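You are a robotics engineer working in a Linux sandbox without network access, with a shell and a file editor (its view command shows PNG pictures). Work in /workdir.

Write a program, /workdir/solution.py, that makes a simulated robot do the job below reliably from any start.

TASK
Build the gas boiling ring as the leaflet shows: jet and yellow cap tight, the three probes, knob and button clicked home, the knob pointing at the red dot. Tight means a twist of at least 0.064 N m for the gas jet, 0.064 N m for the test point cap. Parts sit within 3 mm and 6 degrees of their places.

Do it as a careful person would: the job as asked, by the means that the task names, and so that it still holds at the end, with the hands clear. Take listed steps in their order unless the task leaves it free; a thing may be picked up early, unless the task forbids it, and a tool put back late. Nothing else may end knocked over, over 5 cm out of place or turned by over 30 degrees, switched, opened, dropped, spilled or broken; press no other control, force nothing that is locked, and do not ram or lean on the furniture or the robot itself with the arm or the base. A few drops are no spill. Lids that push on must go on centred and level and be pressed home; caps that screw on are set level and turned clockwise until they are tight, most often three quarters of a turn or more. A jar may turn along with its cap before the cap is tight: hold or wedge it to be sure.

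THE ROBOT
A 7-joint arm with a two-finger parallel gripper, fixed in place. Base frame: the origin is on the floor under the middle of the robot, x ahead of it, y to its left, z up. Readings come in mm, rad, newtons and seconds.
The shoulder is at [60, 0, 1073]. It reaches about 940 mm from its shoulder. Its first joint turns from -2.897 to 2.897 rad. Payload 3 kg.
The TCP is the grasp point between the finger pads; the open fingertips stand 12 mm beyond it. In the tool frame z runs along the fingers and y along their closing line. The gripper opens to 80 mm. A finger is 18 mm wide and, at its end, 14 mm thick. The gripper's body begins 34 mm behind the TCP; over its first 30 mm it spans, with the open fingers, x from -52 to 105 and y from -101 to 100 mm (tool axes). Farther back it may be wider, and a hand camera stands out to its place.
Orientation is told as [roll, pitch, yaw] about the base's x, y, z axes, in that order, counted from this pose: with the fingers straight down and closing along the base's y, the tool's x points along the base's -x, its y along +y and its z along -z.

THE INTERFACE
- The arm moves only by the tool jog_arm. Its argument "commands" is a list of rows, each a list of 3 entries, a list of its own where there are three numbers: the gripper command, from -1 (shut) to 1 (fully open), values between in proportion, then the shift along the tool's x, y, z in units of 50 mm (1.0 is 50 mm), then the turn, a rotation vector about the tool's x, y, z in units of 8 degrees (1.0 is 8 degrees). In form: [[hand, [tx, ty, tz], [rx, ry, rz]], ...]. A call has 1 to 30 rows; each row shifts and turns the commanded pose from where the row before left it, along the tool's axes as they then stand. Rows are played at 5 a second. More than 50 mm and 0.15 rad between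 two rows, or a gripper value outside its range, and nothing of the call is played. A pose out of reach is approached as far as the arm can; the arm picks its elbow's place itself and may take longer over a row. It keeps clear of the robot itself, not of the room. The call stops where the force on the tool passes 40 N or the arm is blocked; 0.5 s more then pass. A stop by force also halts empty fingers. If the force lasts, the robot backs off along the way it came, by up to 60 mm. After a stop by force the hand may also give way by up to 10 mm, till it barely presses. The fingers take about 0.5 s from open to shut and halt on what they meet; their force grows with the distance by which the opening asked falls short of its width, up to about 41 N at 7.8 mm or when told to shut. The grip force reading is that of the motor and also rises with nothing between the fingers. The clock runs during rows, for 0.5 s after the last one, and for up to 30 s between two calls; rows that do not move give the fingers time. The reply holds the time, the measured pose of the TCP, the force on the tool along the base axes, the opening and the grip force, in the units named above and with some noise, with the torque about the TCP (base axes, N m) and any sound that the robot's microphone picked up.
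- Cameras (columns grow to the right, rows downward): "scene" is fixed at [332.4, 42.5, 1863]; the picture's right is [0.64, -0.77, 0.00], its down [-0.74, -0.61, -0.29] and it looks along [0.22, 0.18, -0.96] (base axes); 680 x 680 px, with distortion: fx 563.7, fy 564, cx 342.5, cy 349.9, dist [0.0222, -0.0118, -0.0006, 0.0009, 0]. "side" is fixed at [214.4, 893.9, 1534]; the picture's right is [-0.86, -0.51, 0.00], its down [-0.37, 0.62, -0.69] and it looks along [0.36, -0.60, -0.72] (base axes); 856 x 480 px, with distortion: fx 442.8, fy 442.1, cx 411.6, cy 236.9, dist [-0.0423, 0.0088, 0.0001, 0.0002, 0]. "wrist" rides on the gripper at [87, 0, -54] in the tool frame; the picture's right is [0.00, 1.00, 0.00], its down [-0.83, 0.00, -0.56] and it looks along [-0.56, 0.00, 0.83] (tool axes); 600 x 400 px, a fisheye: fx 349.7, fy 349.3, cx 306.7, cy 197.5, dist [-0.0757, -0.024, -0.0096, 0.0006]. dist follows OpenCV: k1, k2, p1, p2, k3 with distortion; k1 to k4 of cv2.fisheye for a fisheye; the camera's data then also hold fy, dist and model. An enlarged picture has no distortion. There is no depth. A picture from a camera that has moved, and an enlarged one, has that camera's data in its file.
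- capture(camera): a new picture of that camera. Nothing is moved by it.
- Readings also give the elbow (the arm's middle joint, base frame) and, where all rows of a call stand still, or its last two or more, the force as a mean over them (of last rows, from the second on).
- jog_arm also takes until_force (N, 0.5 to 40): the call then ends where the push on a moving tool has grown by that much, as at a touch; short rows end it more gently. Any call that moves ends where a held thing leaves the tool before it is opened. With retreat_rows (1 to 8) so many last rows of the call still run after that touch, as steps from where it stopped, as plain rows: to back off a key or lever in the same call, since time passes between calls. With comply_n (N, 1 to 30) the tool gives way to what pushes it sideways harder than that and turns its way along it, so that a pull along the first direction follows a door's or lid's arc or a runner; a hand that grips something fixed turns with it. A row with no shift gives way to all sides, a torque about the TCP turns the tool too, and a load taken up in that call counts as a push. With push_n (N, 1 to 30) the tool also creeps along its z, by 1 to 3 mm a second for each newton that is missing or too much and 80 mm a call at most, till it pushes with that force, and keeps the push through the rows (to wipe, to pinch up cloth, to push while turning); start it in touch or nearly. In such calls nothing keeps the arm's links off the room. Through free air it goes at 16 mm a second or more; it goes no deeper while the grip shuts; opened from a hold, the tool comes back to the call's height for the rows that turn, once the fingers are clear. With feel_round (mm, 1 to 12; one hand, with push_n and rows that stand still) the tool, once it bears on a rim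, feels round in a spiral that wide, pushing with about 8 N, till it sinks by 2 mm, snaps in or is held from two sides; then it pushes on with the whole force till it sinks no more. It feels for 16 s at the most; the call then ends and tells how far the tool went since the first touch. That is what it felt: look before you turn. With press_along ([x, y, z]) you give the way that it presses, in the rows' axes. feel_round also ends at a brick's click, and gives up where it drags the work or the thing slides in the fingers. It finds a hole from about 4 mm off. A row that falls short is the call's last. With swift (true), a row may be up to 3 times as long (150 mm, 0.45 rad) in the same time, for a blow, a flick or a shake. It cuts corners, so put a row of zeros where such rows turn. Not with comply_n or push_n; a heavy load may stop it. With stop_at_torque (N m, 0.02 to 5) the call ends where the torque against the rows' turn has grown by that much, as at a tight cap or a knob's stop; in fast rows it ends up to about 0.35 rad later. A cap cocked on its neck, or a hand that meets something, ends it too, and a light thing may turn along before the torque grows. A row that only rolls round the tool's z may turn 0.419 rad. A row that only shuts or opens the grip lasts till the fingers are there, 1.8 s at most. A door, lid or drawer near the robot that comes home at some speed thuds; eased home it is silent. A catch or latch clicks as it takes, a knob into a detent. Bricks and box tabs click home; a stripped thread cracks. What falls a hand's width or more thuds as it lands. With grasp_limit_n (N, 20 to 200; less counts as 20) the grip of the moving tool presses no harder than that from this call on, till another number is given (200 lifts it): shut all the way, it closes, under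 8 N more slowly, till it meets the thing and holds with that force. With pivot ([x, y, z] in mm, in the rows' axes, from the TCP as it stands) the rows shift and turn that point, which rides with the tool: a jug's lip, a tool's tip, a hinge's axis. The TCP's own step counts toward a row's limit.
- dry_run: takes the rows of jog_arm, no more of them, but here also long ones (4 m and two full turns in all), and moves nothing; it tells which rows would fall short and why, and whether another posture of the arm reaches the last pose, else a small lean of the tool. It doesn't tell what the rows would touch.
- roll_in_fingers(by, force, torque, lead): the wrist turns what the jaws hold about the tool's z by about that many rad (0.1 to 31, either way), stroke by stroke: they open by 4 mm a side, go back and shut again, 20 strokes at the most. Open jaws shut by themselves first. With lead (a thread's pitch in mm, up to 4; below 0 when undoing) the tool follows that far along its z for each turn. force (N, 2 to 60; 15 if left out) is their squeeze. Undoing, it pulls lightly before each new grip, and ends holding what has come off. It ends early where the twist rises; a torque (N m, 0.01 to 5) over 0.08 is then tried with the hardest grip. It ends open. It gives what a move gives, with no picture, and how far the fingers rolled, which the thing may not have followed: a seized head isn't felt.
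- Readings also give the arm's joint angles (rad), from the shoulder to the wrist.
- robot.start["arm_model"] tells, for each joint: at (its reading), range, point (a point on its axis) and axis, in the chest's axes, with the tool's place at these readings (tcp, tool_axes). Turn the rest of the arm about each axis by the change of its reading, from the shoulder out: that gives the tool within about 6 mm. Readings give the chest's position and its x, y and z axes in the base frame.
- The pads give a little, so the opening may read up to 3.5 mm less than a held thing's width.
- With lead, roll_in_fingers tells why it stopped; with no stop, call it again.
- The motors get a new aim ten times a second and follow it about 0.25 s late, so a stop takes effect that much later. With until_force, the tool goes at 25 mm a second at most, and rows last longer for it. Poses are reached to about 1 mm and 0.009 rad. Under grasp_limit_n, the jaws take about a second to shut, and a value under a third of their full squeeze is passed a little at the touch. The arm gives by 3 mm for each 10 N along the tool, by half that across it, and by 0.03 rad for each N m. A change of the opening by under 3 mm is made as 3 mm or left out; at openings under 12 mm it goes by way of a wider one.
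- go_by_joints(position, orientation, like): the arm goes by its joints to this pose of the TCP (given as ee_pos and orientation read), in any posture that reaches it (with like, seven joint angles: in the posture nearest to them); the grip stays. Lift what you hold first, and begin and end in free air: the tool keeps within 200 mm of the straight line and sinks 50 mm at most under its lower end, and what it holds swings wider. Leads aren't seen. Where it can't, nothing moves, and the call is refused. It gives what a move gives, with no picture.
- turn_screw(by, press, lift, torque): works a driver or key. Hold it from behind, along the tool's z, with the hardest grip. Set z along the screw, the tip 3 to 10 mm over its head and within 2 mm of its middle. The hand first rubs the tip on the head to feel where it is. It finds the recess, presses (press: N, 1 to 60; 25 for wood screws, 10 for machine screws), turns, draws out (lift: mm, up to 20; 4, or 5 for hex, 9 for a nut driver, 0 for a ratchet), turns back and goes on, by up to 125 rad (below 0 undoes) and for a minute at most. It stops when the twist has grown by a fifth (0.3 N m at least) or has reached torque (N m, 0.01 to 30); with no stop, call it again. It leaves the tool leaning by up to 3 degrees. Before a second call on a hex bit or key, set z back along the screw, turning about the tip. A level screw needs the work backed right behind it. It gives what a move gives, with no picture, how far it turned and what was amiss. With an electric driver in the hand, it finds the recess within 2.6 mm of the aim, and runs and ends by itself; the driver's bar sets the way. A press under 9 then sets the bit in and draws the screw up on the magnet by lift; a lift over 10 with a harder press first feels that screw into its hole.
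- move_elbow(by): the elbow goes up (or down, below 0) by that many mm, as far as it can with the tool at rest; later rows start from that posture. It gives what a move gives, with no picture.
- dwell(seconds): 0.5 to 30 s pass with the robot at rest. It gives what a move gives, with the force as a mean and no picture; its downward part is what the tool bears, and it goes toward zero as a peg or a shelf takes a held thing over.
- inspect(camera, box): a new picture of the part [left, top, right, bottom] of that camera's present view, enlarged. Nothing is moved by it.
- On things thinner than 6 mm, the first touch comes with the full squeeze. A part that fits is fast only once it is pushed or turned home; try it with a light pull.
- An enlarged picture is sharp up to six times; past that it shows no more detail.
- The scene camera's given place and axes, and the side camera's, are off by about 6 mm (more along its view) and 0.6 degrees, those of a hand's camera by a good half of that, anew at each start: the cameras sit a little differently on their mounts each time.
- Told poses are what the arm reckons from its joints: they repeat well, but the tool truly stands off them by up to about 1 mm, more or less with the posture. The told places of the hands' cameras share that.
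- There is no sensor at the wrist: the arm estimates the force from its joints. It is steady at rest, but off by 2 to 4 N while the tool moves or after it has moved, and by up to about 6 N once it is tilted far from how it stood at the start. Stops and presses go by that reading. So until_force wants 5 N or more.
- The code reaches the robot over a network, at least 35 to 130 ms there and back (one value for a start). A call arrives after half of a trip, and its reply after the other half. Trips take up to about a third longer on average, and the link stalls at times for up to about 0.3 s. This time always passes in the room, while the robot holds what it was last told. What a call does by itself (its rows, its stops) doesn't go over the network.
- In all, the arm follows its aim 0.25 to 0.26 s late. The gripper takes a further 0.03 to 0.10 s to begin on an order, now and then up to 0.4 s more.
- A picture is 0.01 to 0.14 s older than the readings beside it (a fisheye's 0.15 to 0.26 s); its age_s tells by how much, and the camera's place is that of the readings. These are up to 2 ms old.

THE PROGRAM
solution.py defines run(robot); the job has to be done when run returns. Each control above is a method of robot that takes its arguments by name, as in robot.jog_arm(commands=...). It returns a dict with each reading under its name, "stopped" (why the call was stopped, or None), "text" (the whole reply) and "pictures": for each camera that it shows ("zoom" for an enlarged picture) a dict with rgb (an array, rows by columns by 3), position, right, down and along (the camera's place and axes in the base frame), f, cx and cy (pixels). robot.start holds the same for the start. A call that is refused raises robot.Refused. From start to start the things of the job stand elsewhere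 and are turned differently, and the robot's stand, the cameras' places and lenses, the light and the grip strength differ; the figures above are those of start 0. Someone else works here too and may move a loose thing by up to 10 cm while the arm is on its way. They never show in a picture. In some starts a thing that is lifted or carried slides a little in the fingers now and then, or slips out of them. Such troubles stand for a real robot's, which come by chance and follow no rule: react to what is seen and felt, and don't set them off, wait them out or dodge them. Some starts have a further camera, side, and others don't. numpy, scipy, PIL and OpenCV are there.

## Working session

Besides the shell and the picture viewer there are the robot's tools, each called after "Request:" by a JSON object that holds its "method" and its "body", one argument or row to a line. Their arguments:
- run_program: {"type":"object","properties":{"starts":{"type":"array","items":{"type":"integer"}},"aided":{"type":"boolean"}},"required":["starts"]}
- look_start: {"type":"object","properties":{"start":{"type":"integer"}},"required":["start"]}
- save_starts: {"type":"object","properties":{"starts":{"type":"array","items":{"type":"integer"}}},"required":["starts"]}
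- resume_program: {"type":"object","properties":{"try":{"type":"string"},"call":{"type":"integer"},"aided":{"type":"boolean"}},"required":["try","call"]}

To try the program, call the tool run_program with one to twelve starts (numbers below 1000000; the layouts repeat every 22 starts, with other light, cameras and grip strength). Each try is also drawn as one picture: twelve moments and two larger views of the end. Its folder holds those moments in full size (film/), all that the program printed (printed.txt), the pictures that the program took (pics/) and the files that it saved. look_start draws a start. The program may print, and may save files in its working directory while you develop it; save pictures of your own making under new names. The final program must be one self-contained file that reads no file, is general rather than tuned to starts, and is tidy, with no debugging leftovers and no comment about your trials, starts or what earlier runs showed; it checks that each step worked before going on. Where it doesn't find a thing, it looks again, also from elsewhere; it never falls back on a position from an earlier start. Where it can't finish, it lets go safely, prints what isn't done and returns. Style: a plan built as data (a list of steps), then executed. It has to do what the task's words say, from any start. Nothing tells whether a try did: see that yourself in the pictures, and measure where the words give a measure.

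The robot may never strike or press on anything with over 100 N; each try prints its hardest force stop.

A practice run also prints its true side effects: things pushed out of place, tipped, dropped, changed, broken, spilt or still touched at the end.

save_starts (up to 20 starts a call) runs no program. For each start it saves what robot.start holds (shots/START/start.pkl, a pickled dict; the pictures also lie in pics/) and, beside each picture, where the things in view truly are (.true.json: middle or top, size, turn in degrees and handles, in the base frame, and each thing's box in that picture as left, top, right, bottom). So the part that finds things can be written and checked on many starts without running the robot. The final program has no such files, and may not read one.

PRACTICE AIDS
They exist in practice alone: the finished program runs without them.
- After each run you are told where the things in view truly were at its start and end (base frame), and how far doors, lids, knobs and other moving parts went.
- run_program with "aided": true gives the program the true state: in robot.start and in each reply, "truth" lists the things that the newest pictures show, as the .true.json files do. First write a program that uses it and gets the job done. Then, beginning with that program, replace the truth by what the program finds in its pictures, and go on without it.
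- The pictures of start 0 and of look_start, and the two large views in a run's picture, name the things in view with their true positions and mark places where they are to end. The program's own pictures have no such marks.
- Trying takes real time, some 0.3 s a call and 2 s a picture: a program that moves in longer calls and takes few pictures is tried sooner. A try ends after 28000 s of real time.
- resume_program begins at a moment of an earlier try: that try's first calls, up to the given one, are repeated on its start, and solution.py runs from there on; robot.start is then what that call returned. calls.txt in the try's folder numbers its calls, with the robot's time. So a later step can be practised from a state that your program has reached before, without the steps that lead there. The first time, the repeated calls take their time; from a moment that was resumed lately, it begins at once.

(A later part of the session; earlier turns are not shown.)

```bash
cd /workdir && cat src/l_job.py
```

```text
# ---------------------------------------------------------------- the job

@dataclass(eq=False)
class Step:
    """A part, its seat in the base's frame, how far over the seat it first meets the base, what makes it fast,
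    and whether the work so far is looked over after it."""
    name: str
    kind: Kind
    seat: np.ndarray
    mouth: float
    fix: str
    review: bool = False


PLAN = [
    Step('gas jet', JET, spot(0, 0, 12.1), 8.7, 'screw'),
    Step('test point cap', YELLOW_CAP, spot(*TEST_POINT, 4.8), 9, 'screw'),
    Step('igniter', IGNITER, spot(*PROBE_SEATS['left']), 12, 'click'),
    Step('thermocouple', THERMOCOUPLE, spot(*PROBE_SEATS['front']), 12, 'click'),
    Step('pilot burner', PILOT, spot(*PROBE_SEATS['right']), 12, 'click'),
    Step('spill ring', SPILL_RING, spot(0, 0), 7.9, 'lay'),
    Step('burner body', BODY, spot(0, 0), 12.1, 'lay'),
    Step('flame ring', FLAME_RING, spot(0, 0, 37), 7, 'lay'),
    Step('burner cap', BURNER_CAP, spot(0, 0, 50.3), 5.7, 'lay', review=True),
    *[Step(f'pan rest {number}', PAN_REST, corner, 25.9, 'lay') for number, corner in enumerate(CORNERS, 1)],
    Step('knob bezel', BEZEL, spot(*SPINDLE), 8.5, 'lay'),
    Step('gas knob', KNOB, spot(*SPINDLE, 8.5), 9.3, 'click'),
    Step('spark button', BUTTON, spot(*STEM, 3.8), 7.9, 'click'),
]
ATTEMPTS, TWIST, PITCH, THREAD = 16, 0.125, 1.25, 3.7
TROUBLES = (Hitch, ArithmeticError, LookupError, ValueError, cv2.error)


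class Fitter:
    """Carries out the steps of a plan."""

    def __init__(self, robot, plan):
        self.arm, self.bench = Arm(robot), Bench()
        self.hand = Hand(self.arm, self.bench)
        self.scout = Scout(self.hand, [step.kind for step in plan])
        self.plan, self.shunned = plan, []

    def prepare(self):
        """Finds the base and the parts; tells whether there is a base to build on."""
        scout = self.scout
        for stage in (scout.find_site, scout.stock):
            for _ in range(3):
                try:
                    stage()
                    break
                except TROUBLES as trouble:
                    print(f'looking round: {trouble}')
            else:
                return False
        return True

    def left(self):
        return [step for step in self.plan if step not in self.bench.fitted]

    def seated(self, step):
        """The step's part as it is to sit."""
        return Part(step.kind, self.bench.base @ step.seat)

    def loosen(self, step, at):
        """Counts a fitted part as loose again."""
        del self.bench.fitted[step]
        self.bench.loose.append(Part(step.kind, self.bench.base @ at, 1.0))

    def goals(self, step):
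        """The poses in which the part may be left on its seat."""
        turns = TURNS[:1] if step.kind.order == 1 else TURNS
        return raised(self.bench.base @ step.seat @ turns, THREAD * (step.fix == 'screw'))

    def pick(self, part, view, goals, anyhow=False):
        """Takes the part with a hold that suits one of the goals; tells whether there is such a hold."""
        arm, hand = self.arm, self.hand
        tool, opening, views = None, None, [view]
        for _ in range(4):
            grip = hand.plan_grip(part, goals, self.shunned, tool, anyhow)
            if np.isinf(grip.cost):
                return False
            if grip.hold.opening == opening and alike(grip.tool, tool):
                break
            tool, opening = grip.tool, grip.hold.opening
            hand.approach(raised(tool @ pose(-45 * Z), 10))
            arm.set_jaws(opening)
            view = self.scout.eyes.zoom(part.middle, 22 + 0.6 * part.kind.mesh.size)
            if not self.scout.refine(part, [*views, view], 8):
                view = self.scout.examine(part, views)
            if not view:
                raise Hitch(f'the {part.kind.name} is no longer where it was seen')
            views.append(view)
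        self.shunned.append(grip.tool)
        hand.approach(grip.tool)
        gap = hand.lower(grip.tool)
        if gap > 3:
            if len(self.shunned) > 2:
                hand.nudge(part, self.shunned)
            raise Hitch(f'the fingers met something {gap:.0f} mm over the {part.kind.name}')
        hand.grasp(part, grip.hold)
        hand.rise(8)
        return True

    def set_down(self, goals, look=True):
        """Leaves the held part at one of the poses."""
        hand = self.hand
        goal = hand.plan_placing(goals)
        hand.approach(raised(goal, 25) @ inverse(hand.held.pose))
        if look and goal[2, 2] > 0.9:
            self.scout.gauge()
        tool = raised(goal, -2) @ inverse(hand.held.pose)
        hand.approach(tool)
        if hand.lower(tool) > 12 and look:
            raise Hitch(f'the {hand.held.kind.name} met something over the bench')
        self.let_go()

    def put_aside(self):
        """Leaves the held part in its holder or at a free place, turned as it lay before or else as it hangs now."""
        hand, kind, relief = self.hand, self.hand.held.kind, self.bench.relief()
        places = self.bench.free_places(relief, kind.mesh.size / 2 + 10, self.arm.shoulder)
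        choices = [[resting(kind, turn @ pose(turn=lie[:3, :3]), place, relief) for place in places for turn in TURNS]
                   for lie in (hand.origin, hand.carried)]
        choices.insert(0 if kind.holder and hand.origin[2, 2] > 0.9 and not hand.has_slid() else 2, [hand.origin])
        for goals in filter(None, choices):
            with contextlib.suppress(Hitch):
                return self.set_down(np.array(goals), look=False)
            if not hand.held or hand.has_lost_it():
                break
        raise Hitch(f'the {kind.name} was not put aside')

    def regauge(self):
        """Measures the held part afresh, over a free place where nothing else is seen behind it."""
        arm, hand = self.arm, self.hand
        for place in self.bench.free_places(self.bench.relief(), 20, arm.shoulder)[:1]:
            turn = heading(place - arm.shoulder) - heading(hand.carried[:3, 3] - arm.shoulder)
            hand.approach(pose(place + 20 * Z, turn * Z) @ pose(turn=hand.carried[:3, :3]) @ inverse(hand.held.pose))
        self.scout.gauge(doubt=0.02)

    def choose(self, step, parts):
        """Of like parts: one that stands in the step's seat, else a fallen one that can be taken, else the nearest."""
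        seat = self.seated(step).pose

        def rank(part):
            upright = part.pose[2, 2] > 0.95
            urgency = 0 if apart(part.pose, seat) < 30 else 2 if upright else 1 if self.hand.can_take(part) else 3
            return urgency, apart(part.pose, self.bench.base)
        return min(parts, key=rank) if len(parts) > 1 else parts[0]

    def stands(self, part):
        """Steps that leave a pan rest for a while in a free holder, or turned aside in a free socket."""
        bench, kind = self.bench, part.kind
        if kind is not PAN_REST:
            return []
        seats = [(step.seat @ spin(Z, angle), step.mouth)
                 for step in self.left() if step.kind is kind for angle in circle(4)[1:]]
        seats += [(inverse(bench.base) @ T @ spin(Z, angle), mesh.corners[:, 2].max())
                  for mesh, T in bench.holders if mesh is kind.holder for angle in circle(4)]
        return [Step(kind.name, kind, seat, mouth, 'lay') for seat, mouth in seats
                if all(apart(other.pose, bench.base @ seat) > 30 for other in bench.loose if other is not part)]

    def best_stand(self, part, crowded):
        """The stand that suits the part on its way to a seat, far from a part that it crowds; or None."""
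        hand, found = self.hand, [(np.inf, None)]
        seats = np.vstack([self.goals(step) for step in self.left() if step.kind is part.kind])
        for stand in self.stands(part):
            there = self.seated(stand)
            cost = hand.plan_grip(part, self.goals(stand), self.shunned).cost
            if np.isfinite(cost):
                cost += hand.plan_grip(there, seats, gone=[part]).cost
                found.append((cost + (20 * ramp(apart(there.pose, crowded.pose), 380, 150) if crowded else 0), stand))
        return min(found, key=lambda pair: pair[0])[1]

    def make_room(self, part):
        """Gives a part that has to go before the hand has room at this one; else nudges it, else doubts the map."""
        bench, hand = self.bench, self.hand
        fitted = {other: step for other, step in zip(bench.built(), bench.fitted) if step.kind is PAN_REST}
        near = sorted((other for other in [*bench.loose, *fitted] if other is not part),
                      key=lambda other: np.linalg.norm(other.middle - part.middle))[:8]
        for test in (hand.can_take, hand.can_nudge):
            if test(part, *near):
                count = next(count for count in range(len(near) + 1) if test(part, *near[:count]))
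                if not count:
                    hand.nudge(part, self.shunned)
                    raise Hitch(f'the {part.kind.name} lay too tight to be taken')
                other = near[count - 1]
                if other in fitted:
                    self.loosen(fitted[other], bench.fitted[fitted[other]])
                return other
        for width in (2, 2, 4, 8, 16):
            bench.bare_round(part, width)
            if hand.can_take(part, *near):
                return None
        raise Hitch(f'the hand has no room to take the {part.kind.name}')

    def blocker(self, step):
        """The topmost of the later steps' parts that lie over the step's seat, if there is one."""
        bench, seated = self.bench, self.seated(step)
        for other in self.plan[self.plan.index(step):]:
            if other in bench.fitted and other.fix == 'lay' and self.seated(other).overlaps(seated, 0.1):
                self.loosen(other, bench.fitted[other])
        parts = [part for part in bench.loose if part.kind is not step.kind and part.overlaps(seated, 0.1)]
        return max(parts, key=lambda part: part.middle[2], default=None)

    def fetch(self, step):
        """Takes the step's part or one that is in its way, with halts where no one hold will do.

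        Gives the step whose seat it is to go to."""
        hand, in_way, crowded = self.hand, None, None
        for _ in range(8):
            in_way = in_way or self.blocker(step)
            if in_way:
                part, view = self.scout.locate(in_way.kind, functools.partial(nearest, in_way.pose))
            else:
                part, view = self.scout.locate(step.kind, functools.partial(self.choose, step))
            aim = next(other for other in [step, *self.left()] if other.kind is part.kind)
            free_order = step.kind.holder and part.kind.holder is step.kind.holder
            due = not in_way or free_order and part.pose[2, 3] < self.bench.base[2, 3] - 20
            started = aim.fix == 'screw' and apart(part.pose, self.seated(aim).pose) < aim.mouth - 2
            if due and (started or self.pick(part, view, self.goals(aim))):
                return aim
            if not hand.can_take(part):
                in_way, crowded = self.make_room(part), part
                continue
            stand = self.best_stand(part, crowded)
            if stand and self.pick(part, view, self.goals(stand)):
                return stand
            halts = hand.plan_halt(part, np.vstack([self.goals(other) for other in [aim, *self.stands(part)]]))
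            if self.pick(part, view, halts, anyhow=True):
                self.set_down(halts)
                in_way = crowded = None
        raise Hitch(f'no hold takes the {step.kind.name} to its seat')

    def offer(self, step):
        """Brings the held part onto its seat as far as it goes freely."""
        arm, hand, bench = self.arm, self.hand, self.bench
        goal = hand.plan_placing(self.goals(step), self.shunned)
        self.shunned.append(goal @ inverse(hand.held.pose))
        arm.heard.clear()
        goal = pose(step.seat[:3, 3], (inverse(bench.base) @ goal)[:3, :3])

        def tool(height):
            return raised(bench.base @ goal, height) @ inverse(hand.held.pose)

        def take_aim():
            view = self.scout.gauge()
            if step.seat[2, 3] > -PLATE / 2:
                self.scout.follow_base(view)

        hand.approach(tool(step.mouth + 25))
        take_aim()
        hand.approach(tool(step.mouth + 15))
        if hand.lower(tool(step.mouth + 5)) > 3:
            raise Hitch(f'the {step.name} met something over its seat')
        take_aim()
        height = hand.lower(tool(-2)) - 2
        if step.kind.holder and height > step.mouth - 7:
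            hand.press(8, feel_round=8 if step.kind is PAN_REST else 5)
            if (arm.tool - tool(0))[2, 3] < height - 1.5:
                hand.straighten(bench.base @ goal)
            height = hand.lower(tool(-2)) - 2
        elif step.mouth + 3 > height > (THREAD + 0.7 if step.fix == 'screw' else step.mouth - 2.5):
            hand.press(8, feel_round=4)
            height = (arm.tool - tool(0))[2, 3]
        if step.fix == 'lay' and step.mouth - 1.5 > height > 2.5:
            height = hand.lower(tool(-2) if step.kind.holder else raised(arm.tool, -height - 2), 2.5 * TOUCH) - 2
        if height > (2.5 if step.fix == 'lay' else step.mouth - 2.5):
            raise Hitch(f'the {step.name} stays {height:.1f} mm over its seat')

    def let_go(self):
        self.bench.loose.append(self.hand.release())
        self.hand.back_off()

    def part_of(self, step):
        """The loose part that is nearest to the step's seat, of those that suit it."""
        return nearest(self.seated(step).pose, [part for part in self.bench.loose if part.kind is step.kind])

    def lay(self, step):
        self.let_go()

    def click(self, step):
        """Presses the part home; if it doesn't click, lets it settle and presses again, harder."""
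        arm, hand = self.arm, self.hand
        for attempt in range(3):
            if attempt:
                arm.set_jaws(hand.width + 9)
                arm.set_jaws(0)
            hand.press(30, harder=attempt > 0)
            if arm.heard:
                return self.let_go()
        raise Hitch(f'the {step.name} does not click')

    def screw(self, step):
        """Takes the part from straight above, and turns it till a second try finds it as tight as the first."""
        arm, hand = self.arm, self.hand
        if hand.held:
            self.let_go()
        part, seat = self.part_of(step), self.seated(step).pose
        tools = raised(seat @ TURNS, (part.pose - seat)[2, 3] + 15) @ DOWN
        tool = tools[np.argmin(arm.posture(tools).strain + np.abs(arm.posture(tools).roll + 1.5))]
        hand.approach(raised(tool, 40))
        arm.set_jaws(28)
        self.scout.follow_base(self.scout.eyes.zoom(part.middle, 60))
        tool = shifted(tool, (self.seated(step).pose - seat)[:3, 3])
        hand.approach(tool)
        hand.lower(tool)
        stops = 0
        for _ in range(5):
            text = arm.call('roll_in_fingers', by=25, force=20, torque=TWIST, lead=PITCH)['text']
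            if 'hold nothing' in text:
                raise Hitch(f'the {step.name} is not on its thread')
            stops = stops + 1 if 'rose to the torque' in text or 'turns too hard' in text else 0
            if stops == 2:
                return
        raise Hitch(f'the {step.name} does not get tight')

    def confirm(self, step):
        """Looks whether the part sits in its place."""
        bench, scout, part = self.bench, self.scout, self.part_of(step)
        self.hand.rise(60)
        view = scout.eyes.zoom(part.middle, 55 + 0.4 * step.kind.mesh.size)
        scout.follow_base(view)
        seated, at = scout.verify(step, view)
        if not seated:
            part.pose = bench.base @ at
            raise Hitch(f'the {step.name} does not sit right')
        bench.loose.remove(part)
        bench.fitted[step] = at

    def review(self):
        """Looks and tells whether the parts that lie on the base, with none on them, are all still in place."""
        bench, scout, view, count = self.bench, self.scout, None, len(self.bench.fitted)
        for index, step in reversed(list(enumerate(self.plan))):
            above = bench.loose + [self.seated(other) for other in self.plan[index + 1:] if other in bench.fitted]
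            laid = step in bench.fitted and step.fix == 'lay'
            if laid and not any(self.seated(step).overlaps(part, 0.6) for part in above):
                if view is None:
                    view = scout.look(apply(bench.base, (0, -15, 30)), 280, 175, 0.2)
                    scout.follow_base(view)
                seated, at = scout.verify(step, view)
                if not seated:
                    print(f'{step.name}: it has left its place')
                    self.loosen(step, at)
        return len(bench.fitted) == count

    def recover(self):
        """Brings the hand clear after a hitch, and notes where a lost part may have fallen."""
        hand = self.hand
        if hand.held and hand.has_lost_it():
            part = hand.release()
            seats = [raised(self.seated(step).pose, step.mouth / 3) for step in self.left()
                     if step.kind is part.kind and part.overlaps(self.seated(step))]
            guess = seats[0] if seats else resting(part.kind, np.eye(4), part.middle, self.bench.ground)
            self.bench.loose.append(Part(part.kind, guess))
        elif not hand.held:
            self.arm.set_jaws(self.arm.opening + 9)
        hand.rise(20)

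    def perform(self, step):
        """Works at the step till it is done or an earlier one turns out to be undone; tells whether to go on."""
        hand, aim, offers, upset = self.hand, step, 0, False
        self.shunned = []
        for _ in range(ATTEMPTS):
            try:
                if upset:
                    self.recover()
                if hand.held and (hand.has_slid() or not 0 < offers < (6 if hand.held.kind.holder else 3)):
                    self.put_aside()
                if upset and not hand.held and not self.review() or step in self.bench.fitted:
                    return True
                if not hand.held:
                    offers = 0
                    aim = self.fetch(step)
                if hand.held:
                    offers += 1
                    if offers % 2 == 0:
                        self.regauge()
                    self.offer(aim)
                getattr(self, aim.fix)(aim)
                if aim in self.plan:
                    self.confirm(aim)
                if aim is step:
                    if step.review or not self.left():
                        self.review()
                    return True
                upset = False
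            except TROUBLES as trouble:
                print(f'{step.name}: {trouble}')
                upset = True
        return False

    def withdraw(self):
        """Puts down what is still in the fingers, and lifts the hand clear."""
        hand = self.hand
        for _ in range(3):
            try:
                self.recover()
                if hand.held:
                    self.put_aside()
                return hand.rise(80)
            except TROUBLES as trouble:
                print(f'withdrawing: {trouble}')


def run(robot):
    fitter = Fitter(robot, PLAN)
    if fitter.prepare():
        for _ in range(3 * len(PLAN)):
            if not fitter.left() or not fitter.perform(fitter.left()[0]):
                break
        fitter.withdraw()
    left = ', '.join(step.name for step in fitter.left())
    print(f'Not done: {left}' if left else 'The boiling ring is built.')
```

Request:
{"method": "run_program", "body": {
  "starts": [66,67,68,69,70,71,72,73]
}}

```text
start 66: the program ran to its end; ended at 1158 s after 532 calls; force stops 0; side effects: none; picture: runs/048_start66/film.png
truly, at the start (base frame, mm): gas boiling ring middle [679.0, 239.0, 788.0], turned -96.0 degrees; spill ring middle [699.0, 573.0, 757.0], turned -87.0 degrees; burner body middle [473.0, 680.0, 767.0], turned -10.0 degrees; flame ring middle [546.0, 584.0, 757.0], turned -156.0 degrees; burner cap middle [505.0, 467.0, 756.0], turned 43.0 degrees; pan rest middle [749.0, 45.0, 787.0], turned 2.0 degrees; pan rest middle [751.0, -15.0, 787.0], turned 2.0 degrees; pan rest middle [753.0, -75.0, 787.0], turned 2.0 degrees; pan rest middle [754.0, -135.0, 787.0], turned 2.0 degrees; knob bezel middle [587.0, -238.0, 744.0], turned -38.0 degrees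; gas jet middle [687.0, -148.0, 755.0], turned 91.0 degrees; igniter middle [653.0, -17.0, 774.0], turned -88.0 degrees; thermocouple middle [654.0, -72.0, 776.0], turned -88.0 degrees; pilot burner middle [651.0, 38.0, 773.0], turned -88.0 degrees; gas knob middle [509.0, -42.0, 762.0], turned 125.0 degrees; spark button middle [600.0, -99.0, 756.0], turned -88.0 degrees
truly, at the end (base frame, mm): gas boiling ring middle [679.0, 238.0, 788.0], turned -96.0 degrees; spill ring middle [693.0, 238.0, 819.0], turned -9.0 degrees; burner body middle [694.0, 238.0, 832.0], turned 20.0 degrees; flame ring middle [693.0, 238.0, 856.0], turned 163.0 degrees; burner cap middle [694.0, 238.0, 868.0], turned 1.0 degrees; pan rest middle [742.0, 177.0, 849.0], turned -51.0 degrees; pan rest middle [754.0, 286.0, 849.0], turned 39.0 degrees; pan rest middle [645.0, 297.0, 849.0], turned 129.0 degrees; pan rest middle [634.0, 188.0, 849.0], turned -141.0 degrees; knob bezel middle [557.0, 251.0, 814.0], turned -69.0 degrees; gas jet middle [694.0, 237.0, 832.0], turned -170.0 degrees; igniter middle [698.0, 281.0, 837.0], turned 174.0 degrees; thermocouple middle [650.0, 241.0, 838.0], turned -55.0 degrees; pilot burner middle [689.0, 193.0, 835.0], turned 2.0 degrees; gas knob middle [557.0, 251.0, 833.0], turned -96.0 degrees; spark button middle [549.0, 171.0, 822.0], turned -29.0 degrees
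The boiling ring is built.

start 67: the program ran to its end; ended at 1131 s after 522 calls; force stops 0; side effects: none; picture: runs/048_start67/film.png
truly, at the start (base frame, mm): gas boiling ring middle [526.0, 307.0, 788.0], turned -85.0 degrees; spill ring middle [597.0, 595.0, 757.0], turned -90.0 degrees; burner body middle [365.0, 634.0, 762.0], turned -164.0 degrees; flame ring middle [445.0, 595.0, 757.0], turned -90.0 degrees; burner cap middle [408.0, 501.0, 756.0], turned 6.0 degrees; pan rest middle [633.0, 68.0, 787.0], turned 0.0 degrees; pan rest middle [632.0, 8.0, 787.0], turned 0.0 degrees; pan rest middle [632.0, -52.0, 787.0], turned 0.0 degrees; pan rest middle [632.0, -112.0, 787.0], turned 0.0 degrees; knob bezel middle [442.0, 37.0, 752.0], turned 56.0 degrees; gas jet middle [575.0, -195.0, 747.0], turned -24.0 degrees; igniter middle [534.0, 9.0, 774.0], turned -90.0 degrees; thermocouple middle [534.0, -46.0, 776.0], turned -90.0 degrees; pilot burner middle [534.0, 64.0, 773.0], turned -90.0 degrees; gas knob middle [375.0, -46.0, 760.0], turned 108.0 degrees; spark button middle [479.0, -71.0, 756.0], turned -90.0 degrees
truly, at the end (base frame, mm): gas boiling ring middle [525.0, 307.0, 788.0], turned -85.0 degrees; spill ring middle [541.0, 309.0, 819.0], turned 157.0 degrees; burner body middle [540.0, 309.0, 832.0], turned -138.0 degrees; flame ring middle [540.0, 309.0, 856.0], turned -94.0 degrees; burner cap middle [540.0, 309.0, 868.0], turned 44.0 degrees; pan rest middle [599.0, 258.0, 849.0], turned -40.0 degrees; pan rest middle [590.0, 368.0, 849.0], turned 50.0 degrees; pan rest middle [481.0, 358.0, 849.0], turned 140.0 degrees; pan rest middle [490.0, 249.0, 849.0], turned -130.0 degrees; knob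 bezel middle [403.0, 296.0, 814.0], turned 16.0 degrees; gas jet middle [540.0, 308.0, 832.0], turned 171.0 degrees; igniter middle [536.0, 352.0, 837.0], turned -178.0 degrees; thermocouple middle [496.0, 304.0, 838.0], turned 27.0 degrees; pilot burner middle [544.0, 265.0, 835.0], turned 25.0 degrees; gas knob middle [404.0, 296.0, 833.0], turned -83.0 degrees; spark button middle [411.0, 216.0, 822.0], turned -108.0 degrees
The boiling ring is built.

start 68: the program ran to its end; ended at 1082 s after 536 calls; force stops 0; side effects: none; picture: runs/048_start68/film.png
truly, at the start (base frame, mm): gas boiling ring middle [565.0, -299.0, 788.0], turned -135.0 degrees; spill ring middle [806.0, -90.0, 757.0], turned -141.0 degrees; burner body middle [780.0, 157.0, 766.0], turned -64.0 degrees; flame ring middle [711.0, 29.0, 757.0], turned -141.0 degrees; burner cap middle [605.0, -61.0, 753.0], turned -91.0 degrees; pan rest middle [492.0, -511.0, 787.0], turned -43.0 degrees; pan rest middle [451.0, -555.0, 787.0], turned -43.0 degrees; pan rest middle [410.0, -599.0, 787.0], turned -43.0 degrees; pan rest middle [369.0, -643.0, 787.0], turned -43.0 degrees; knob bezel middle [124.0, -467.0, 744.0], turned 137.0 degrees; gas jet middle [296.0, -701.0, 747.0], turned -97.0 degrees; igniter middle [379.0, -488.0, 774.0], turned -133.0 degrees; thermocouple middle [341.0, -528.0, 776.0], turned -133.0 degrees; pilot burner middle [416.0, -447.0, 773.0], turned -133.0 degrees; gas knob middle [253.0, -450.0, 762.0], turned 141.0 degrees; spark button middle [268.0, -520.0, 756.0], turned -147.0 degrees
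truly, at the end (base frame, mm): gas boiling ring middle [564.0, -298.0, 788.0], turned -135.0 degrees; spill ring middle [576.0, -310.0, 819.0], turned -75.0 degrees; burner body middle [575.0, -309.0, 832.0], turned -129.0 degrees; flame ring middle [575.0, -309.0, 856.0], turned -166.0 degrees; burner cap middle [575.0, -309.0, 868.0], turned -117.0 degrees; pan rest middle [574.0, -387.0, 849.0], turned -90.0 degrees; pan rest middle [652.0, -309.0, 849.0], turned 0.0 degrees; pan rest middle [576.0, -232.0, 849.0], turned 90.0 degrees; pan rest middle [497.0, -308.0, 849.0], turned 180.0 degrees; knob bezel middle [479.0, -211.0, 814.0], turned 97.0 degrees; igniter middle [606.0, -278.0, 837.0], turned -107.0 degrees; thermocouple middle [544.0, -278.0, 838.0], turned -74.0 degrees; pilot burner middle [544.0, -340.0, 835.0], turned -43.0 degrees; gas knob middle [479.0, -212.0, 833.0], turned -136.0 degrees; spark button middle [422.0, -268.0, 822.0], turned -68.0 degrees; test point cap middle [536.0, -155.0, 823.0], turned 65.0 degrees
The boiling ring is built.

start 69: the program ran to its end; ended at 1423 s after 622 calls; force stops 2, the hardest at 56 N; side effects: none; picture: runs/048_start69/film.png
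truly, at the start (base frame, mm): gas boiling ring middle [548.0, 181.0, 788.0], turned -93.0 degrees; spill ring middle [613.0, 466.0, 757.0], turned 118.0 degrees; burner body middle [467.0, 709.0, 762.0], turned -117.0 degrees; flame ring middle [394.0, 525.0, 757.0], turned -33.0 degrees; burner cap middle [378.0, 359.0, 752.0], turned 111.0 degrees; pan rest middle [622.0, -6.0, 787.0], turned 1.0 degrees; pan rest middle [623.0, -66.0, 787.0], turned 1.0 degrees; pan rest middle [623.0, -126.0, 787.0], turned 1.0 degrees; pan rest middle [624.0, -186.0, 787.0], turned 1.0 degrees; knob bezel middle [443.0, -14.0, 752.0], turned -89.0 degrees; gas jet middle [525.0, -287.0, 747.0], turned 62.0 degrees; igniter middle [524.0, -67.0, 774.0], turned -89.0 degrees; thermocouple middle [525.0, -122.0, 776.0], turned -89.0 degrees; pilot burner middle [523.0, -12.0, 773.0], turned -89.0 degrees; gas knob middle [379.0, -56.0, 762.0], turned -171.0 degrees; spark button middle [482.0, -117.0, 756.0], turned 136.0 degrees
truly, at the end (base frame, mm): gas boiling ring middle [531.0, 152.0, 788.0], turned -91.0 degrees; spill ring middle [546.0, 152.0, 819.0], turned 131.0 degrees; burner body middle [546.0, 152.0, 832.0], turned -114.0 degrees; flame ring middle [546.0, 152.0, 856.0], turned -176.0 degrees; burner cap middle [546.0, 152.0, 868.0], turned 122.0 degrees; pan rest middle [599.0, 95.0, 849.0], turned -46.0 degrees; pan rest middle [602.0, 205.0, 849.0], turned 44.0 degrees; pan rest middle [492.0, 208.0, 849.0], turned 134.0 degrees; pan rest middle [490.0, 98.0, 849.0], turned -136.0 degrees; knob bezel middle [409.0, 154.0, 814.0], turned 178.0 degrees; gas jet middle [546.0, 152.0, 832.0], turned -165.0 degrees; igniter middle [547.0, 196.0, 837.0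], turned -179.0 degrees; thermocouple middle [502.0, 152.0, 838.0], turned -16.0 degrees; pilot burner middle [545.0, 108.0, 835.0], turned 19.0 degrees; gas knob middle [409.0, 154.0, 833.0], turned -90.0 degrees; spark button middle [407.0, 74.0, 822.0], turned 161.0 degrees
spill ring: the fingers shut on 0.0 mm, not on the spill ring
spill ring: the arm was stopped: stopped in row 11: the force on the tool passed its limit at 56 N (the readings are from after the stop); the commanded pose is now the measured one
spill ring: the arm was stopped: stopped in row 13: the held thing left the tool; the commanded pose is now the measured one
spill ring: the arm was stopped: stopped in row 9: the held thing left the tool; the commanded pose is now the measured one
spill ring: the arm was stopped: stopped in row 4: the held thing left the tool; the commanded pose is now the measured one
The boiling ring is built.

start 70: the program ran to its end; ended at 1064 s after 515 calls; force stops 0; side effects: none; picture: runs/048_start70/film.png
truly, at the start (base frame, mm): gas boiling ring middle [611.0, 148.0, 788.0], turned 94.0 degrees; spill ring middle [628.0, 449.0, 757.0], turned -97.0 degrees; burner body middle [523.0, 610.0, 766.0], turned 6.0 degrees; flame ring middle [439.0, 478.0, 757.0], turned 92.0 degrees; burner cap middle [463.0, 396.0, 756.0], turned -96.0 degrees; pan rest middle [682.0, -69.0, 787.0], turned -4.0 degrees; pan rest middle [678.0, -129.0, 787.0], turned -4.0 degrees; pan rest middle [673.0, -189.0, 787.0], turned -4.0 degrees; pan rest middle [669.0, -248.0, 787.0], turned -4.0 degrees; knob bezel middle [532.0, -348.0, 744.0], turned -127.0 degrees; gas jet middle [571.0, -236.0, 758.0], turned -94.0 degrees; igniter middle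 [580.0, -121.0, 774.0], turned -94.0 degrees; thermocouple middle [576.0, -176.0, 776.0], turned -94.0 degrees; pilot burner middle [584.0, -66.0, 773.0], turned -94.0 degrees; gas knob middle [468.0, -170.0, 762.0], turned -163.0 degrees; spark button middle [536.0, -217.0, 756.0], turned 145.0 degrees
truly, at the end (base frame, mm): gas boiling ring middle [611.0, 148.0, 788.0], turned 94.0 degrees; spill ring middle [595.0, 148.0, 819.0], turned -125.0 degrees; burner body middle [596.0, 147.0, 832.0], turned -15.0 degrees; flame ring middle [597.0, 146.0, 856.0], turned 52.0 degrees; burner cap middle [597.0, 146.0, 868.0], turned -104.0 degrees; pan rest middle [538.0, 198.0, 849.0], turned 139.0 degrees; pan rest middle [545.0, 89.0, 849.0], turned -131.0 degrees; pan rest middle [655.0, 96.0, 849.0], turned -41.0 degrees; pan rest middle [648.0, 205.0, 849.0], turned 49.0 degrees; knob bezel middle [734.0, 156.0, 814.0], turned 4.0 degrees; gas jet middle [596.0, 147.0, 832.0], turned -12.0 degrees; igniter middle [599.0, 103.0, 837.0], turned 154.0 degrees; thermocouple middle [640.0, 150.0, 838.0], turned -54.0 degrees; pilot burner middle [593.0, 191.0, 835.0], turned 13.0 degrees; gas knob middle [733.0, 156.0, 833.0], turned 93.0 degrees; spark button middle [728.0, 236.0, 822.0], turned 95.0 degrees
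The boiling ring is built.

start 71: the program ran to its end; ended at 1206 s after 543 calls; force stops 1, the hardest at 40 N; side effects: none; picture: runs/048_start71/film.png
truly, at the start (base frame, mm): gas boiling ring middle [567.0, 293.0, 788.0], turned -93.0 degrees; spill ring middle [596.0, 628.0, 757.0], turned 76.0 degrees; burner body middle [377.0, 668.0, 767.0], turned -178.0 degrees; flame ring middle [436.0, 564.0, 757.0], turned 85.0 degrees; burner cap middle [378.0, 478.0, 752.0], turned -65.0 degrees; pan rest middle [639.0, 75.0, 787.0], turned 0.0 degrees; pan rest middle [638.0, 15.0, 787.0], turned 0.0 degrees; pan rest middle [638.0, -45.0, 787.0], turned 0.0 degrees; pan rest middle [638.0, -105.0, 787.0], turned 0.0 degrees; knob bezel middle [467.0, -181.0, 744.0], turned 8.0 degrees; gas jet middle [645.0, -191.0, 747.0], turned -37.0 degrees; igniter middle [540.0, 15.0, 774.0], turned -90.0 degrees; thermocouple middle [540.0, -40.0, 776.0], turned -90.0 degrees; pilot burner middle [540.0, 70.0, 773.0], turned -90.0 degrees; gas knob middle [384.0, -44.0, 761.0], turned -67.0 degrees; spark button middle [485.0, -65.0, 756.0], turned -90.0 degrees
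truly, at the end (base frame, mm): gas boiling ring middle [566.0, 292.0, 788.0], turned -93.0 degrees; spill ring middle [580.0, 291.0, 819.0], turned 173.0 degrees; burner body middle [580.0, 291.0, 832.0], turned 45.0 degrees; flame ring middle [580.0, 291.0, 856.0], turned 104.0 degrees; burner cap middle [580.0, 291.0, 868.0], turned 178.0 degrees; pan rest middle [633.0, 234.0, 849.0], turned -48.0 degrees; pan rest middle [638.0, 343.0, 849.0], turned 42.0 degrees; pan rest middle [529.0, 349.0, 849.0], turned 132.0 degrees; pan rest middle [523.0, 240.0, 849.0], turned -138.0 degrees; knob bezel middle [444.0, 298.0, 814.0], turned -94.0 degrees; gas jet middle [581.0, 291.0, 832.0], turned -168.0 degrees; igniter middle [583.0, 335.0, 837.0], turned 176.0 degrees; thermocouple middle [537.0, 294.0, 838.0], turned 27.0 degrees; pilot burner middle [579.0, 247.0, 835.0], turned 18.0 degrees; gas knob middle [444.0, 298.0, 833.0], turned -93.0 degrees; spark button middle [440.0, 218.0, 822.0], turned -122.0 degrees
spark button: the spark button is no longer where it was seen
The boiling ring is built.

start 72: the program ran to its end; ended at 1193 s after 556 calls; force stops 0; side effects: none; picture: runs/048_start72/film.png
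truly, at the start (base frame, mm): gas boiling ring middle [578.0, 348.0, 788.0], turned -86.0 degrees; spill ring middle [604.0, 604.0, 757.0], turned -82.0 degrees; burner body middle [376.0, 649.0, 762.0], turned 80.0 degrees; flame ring middle [453.0, 643.0, 757.0], turned -94.0 degrees; burner cap middle [409.0, 535.0, 756.0], turned 110.0 degrees; pan rest middle [649.0, 116.0, 787.0], turned -9.0 degrees; pan rest middle [640.0, 56.0, 787.0], turned -9.0 degrees; pan rest middle [631.0, -3.0, 787.0], turned -9.0 degrees; pan rest middle [621.0, -62.0, 787.0], turned -9.0 degrees; knob bezel middle [442.0, 119.0, 752.0], turned 66.0 degrees; gas jet middle [520.0, -147.0, 747.0], turned -115.0 degrees; igniter middle [543.0, 72.0, 774.0], turned -99.0 degrees; thermocouple middle [534.0, 18.0, 776.0], turned -99.0 degrees; pilot burner middle [551.0, 126.0, 773.0], turned -99.0 degrees; gas knob middle [379.0, 43.0, 760.0], turned -120.0 degrees; spark button middle [476.0, 2.0, 756.0], turned -99.0 degrees
truly, at the end (base frame, mm): gas boiling ring middle [577.0, 347.0, 788.0], turned -86.0 degrees; spill ring middle [592.0, 348.0, 819.0], turned 152.0 degrees; burner body middle [591.0, 348.0, 832.0], turned -23.0 degrees; flame ring middle [591.0, 348.0, 856.0], turned -48.0 degrees; burner cap middle [591.0, 348.0, 868.0], turned 104.0 degrees; pan rest middle [650.0, 297.0, 849.0], turned -41.0 degrees; pan rest middle [642.0, 407.0, 849.0], turned 49.0 degrees; pan rest middle [533.0, 398.0, 849.0], turned 139.0 degrees; pan rest middle [541.0, 290.0, 849.0], turned -131.0 degrees; knob bezel middle [455.0, 338.0, 814.0], turned -84.0 degrees; gas jet middle [592.0, 348.0, 832.0], turned -132.0 degrees; igniter middle [588.0, 392.0, 837.0], turned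 -150.0 degrees; thermocouple middle [548.0, 345.0, 838.0], turned -177.0 degrees; pilot burner middle [595.0, 304.0, 835.0], turned 34.0 degrees; gas knob middle [455.0, 338.0, 833.0], turned -86.0 degrees; spark button middle [461.0, 258.0, 822.0], turned -147.0 degrees
gas jet: the gas jet is no longer where it was seen
pan rest 2: the arm was stopped: stopped in row 5: the held thing left the tool; the commanded pose is now the measured one
The boiling ring is built.

start 73: the program ran to its end; ended at 1099 s after 525 calls; force stops 1, the hardest at 40 N; side effects: none; picture: runs/048_start73/film.png
truly, at the start (base frame, mm): gas boiling ring middle [587.0, -243.0, 788.0], turned -139.0 degrees; spill ring middle [864.0, -57.0, 757.0], turned -137.0 degrees; burner body middle [788.0, 163.0, 767.0], turned 35.0 degrees; flame ring middle [712.0, 78.0, 757.0], turned 15.0 degrees; burner cap middle [619.0, -7.0, 756.0], turned -178.0 degrees; pan rest middle [527.0, -473.0, 787.0], turned -42.0 degrees; pan rest middle [486.0, -517.0, 787.0], turned -42.0 degrees; pan rest middle [446.0, -562.0, 787.0], turned -42.0 degrees; pan rest middle [406.0, -606.0, 787.0], turned -42.0 degrees; knob bezel middle [391.0, -328.0, 752.0], turned -149.0 degrees; gas jet middle [295.0, -549.0, 755.0], turned -11.0 degrees; igniter middle [414.0, -451.0, 774.0], turned -132.0 degrees; thermocouple middle [377.0, -492.0, 776.0], turned -132.0 degrees; pilot burner middle [450.0, -410.0, 773.0], turned -132.0 degrees; gas knob middle [285.0, -428.0, 762.0], turned 103.0 degrees; spark button middle [312.0, -483.0, 756.0], turned 85.0 degrees
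truly, at the end (base frame, mm): gas boiling ring middle [587.0, -244.0, 788.0], turned -139.0 degrees; spill ring middle [597.0, -256.0, 819.0], turned -38.0 degrees; burner body middle [597.0, -255.0, 832.0], turned -44.0 degrees; flame ring middle [596.0, -255.0, 856.0], turned -5.0 degrees; burner cap middle [596.0, -256.0, 868.0], turned -44.0 degrees; pan rest middle [591.0, -332.0, 849.0], turned -94.0 degrees; pan rest middle [674.0, -260.0, 849.0], turned -4.0 degrees; pan rest middle [602.0, -178.0, 849.0], turned 86.0 degrees; pan rest middle [519.0, -249.0, 849.0], turned 176.0 degrees; knob bezel middle [506.0, -151.0, 814.0], turned 150.0 degrees; gas jet middle [597.0, -255.0, 832.0], turned -64.0 degrees; igniter middle [630.0, -226.0, 837.0], turned 130.0 degrees; thermocouple middle [568.0, -222.0, 838.0], turned -74.0 degrees; pilot burner middle [563.0, -284.0, 835.0], turned -40.0 degrees; gas knob middle [507.0, -151.0, 833.0], turned -138.0 degrees; spark button middle [447.0, -203.0, 822.0], turned 15.0 degrees
The boiling ring is built.
```

```bash
cd /workdir && ls runs/048_start69 runs/048_start69/pics | head -100; cat runs/048_start69/printed.txt; grep -n "" runs/048_start69/calls.txt | sed -n '1,5p'; grep -n -i "stop" runs/048_start69/calls.txt | head -40
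```

```text
runs/048_start69:
calls.txt
film
film.png
pics
printed.txt
solution.py

runs/048_start69/pics:
000_scene.json
000_scene.png
000_side.json
000_side.png
000_wrist.json
000_wrist.png
002_zoom.json
002_zoom.png
005_zoom.json
005_zoom.png
008_zoom.json
008_zoom.png
012_zoom.json
012_zoom.png
015_zoom.json
015_zoom.png
018_zoom.json
018_zoom.png
023_zoom.json
023_zoom.png
026_zoom.json
026_zoom.png
030_zoom.json
030_zoom.png
033_zoom.json
033_zoom.png
037_zoom.json
037_zoom.png
040_zoom.json
040_zoom.png
042_zoom.json
042_zoom.png
045_zoom.json
045_zoom.png
047_zoom.json
047_zoom.png
051_zoom.json
051_zoom.png
065_zoom.json
065_zoom.png
071_zoom.json
071_zoom.png
080_zoom.json
080_zoom.png
092_zoom.json
092_zoom.png
094_zoom.json
094_zoom.png
097_zoom.json
097_zoom.png
109_zoom.json
109_zoom.png
114_zoom.json
114_zoom.png
124_zoom.json
124_zoom.png
134_zoom.json
134_zoom.png
136_zoom.json
136_zoom.png
140_zoom.json
140_zoom.png
149_zoom.json
149_zoom.png
155_zoom.json
155_zoom.png
164_zoom.json
164_zoom.png
167_zoom.json
167_zoom.png
171_zoom.json
171_zoom.png
180_zoom.json
180_zoom.png
186_zoom.json
186_zoom.png
195_zoom.json
195_zoom.png
197_zoom.json
197_zoom.png
200_zoom.json
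200_zoom.png
210_zoom.json
210_zoom.png
215_zoom.json
215_zoom.png
225_zoom.json
225_zoom.png
227_zoom.json
227_zoom.png
230_zoom.json
spill ring: the fingers shut on 0.0 mm, not on the spill ring
spill ring: the arm was stopped: stopped in row 11: the force on the tool passed its limit at 56 N (the readings are from after the stop); the commanded pose is now the measured one
spill ring: the arm was stopped: stopped in row 13: the held thing left the tool; the commanded pose is now the measured one
spill ring: the arm was stopped: stopped in row 9: the held thing left the tool; the commanded pose is now the measured one
spill ring: the arm was stopped: stopped in row 4: the held thing left the tool; the commanded pose is now the measured one
The boiling ring is built.
1:1 4.0 s jog_arm
2:2 4.0 s inspect
3:3 10.8 s jog_arm
4:4 10.9 s inspect
5:5 16.7 s jog_arm
```

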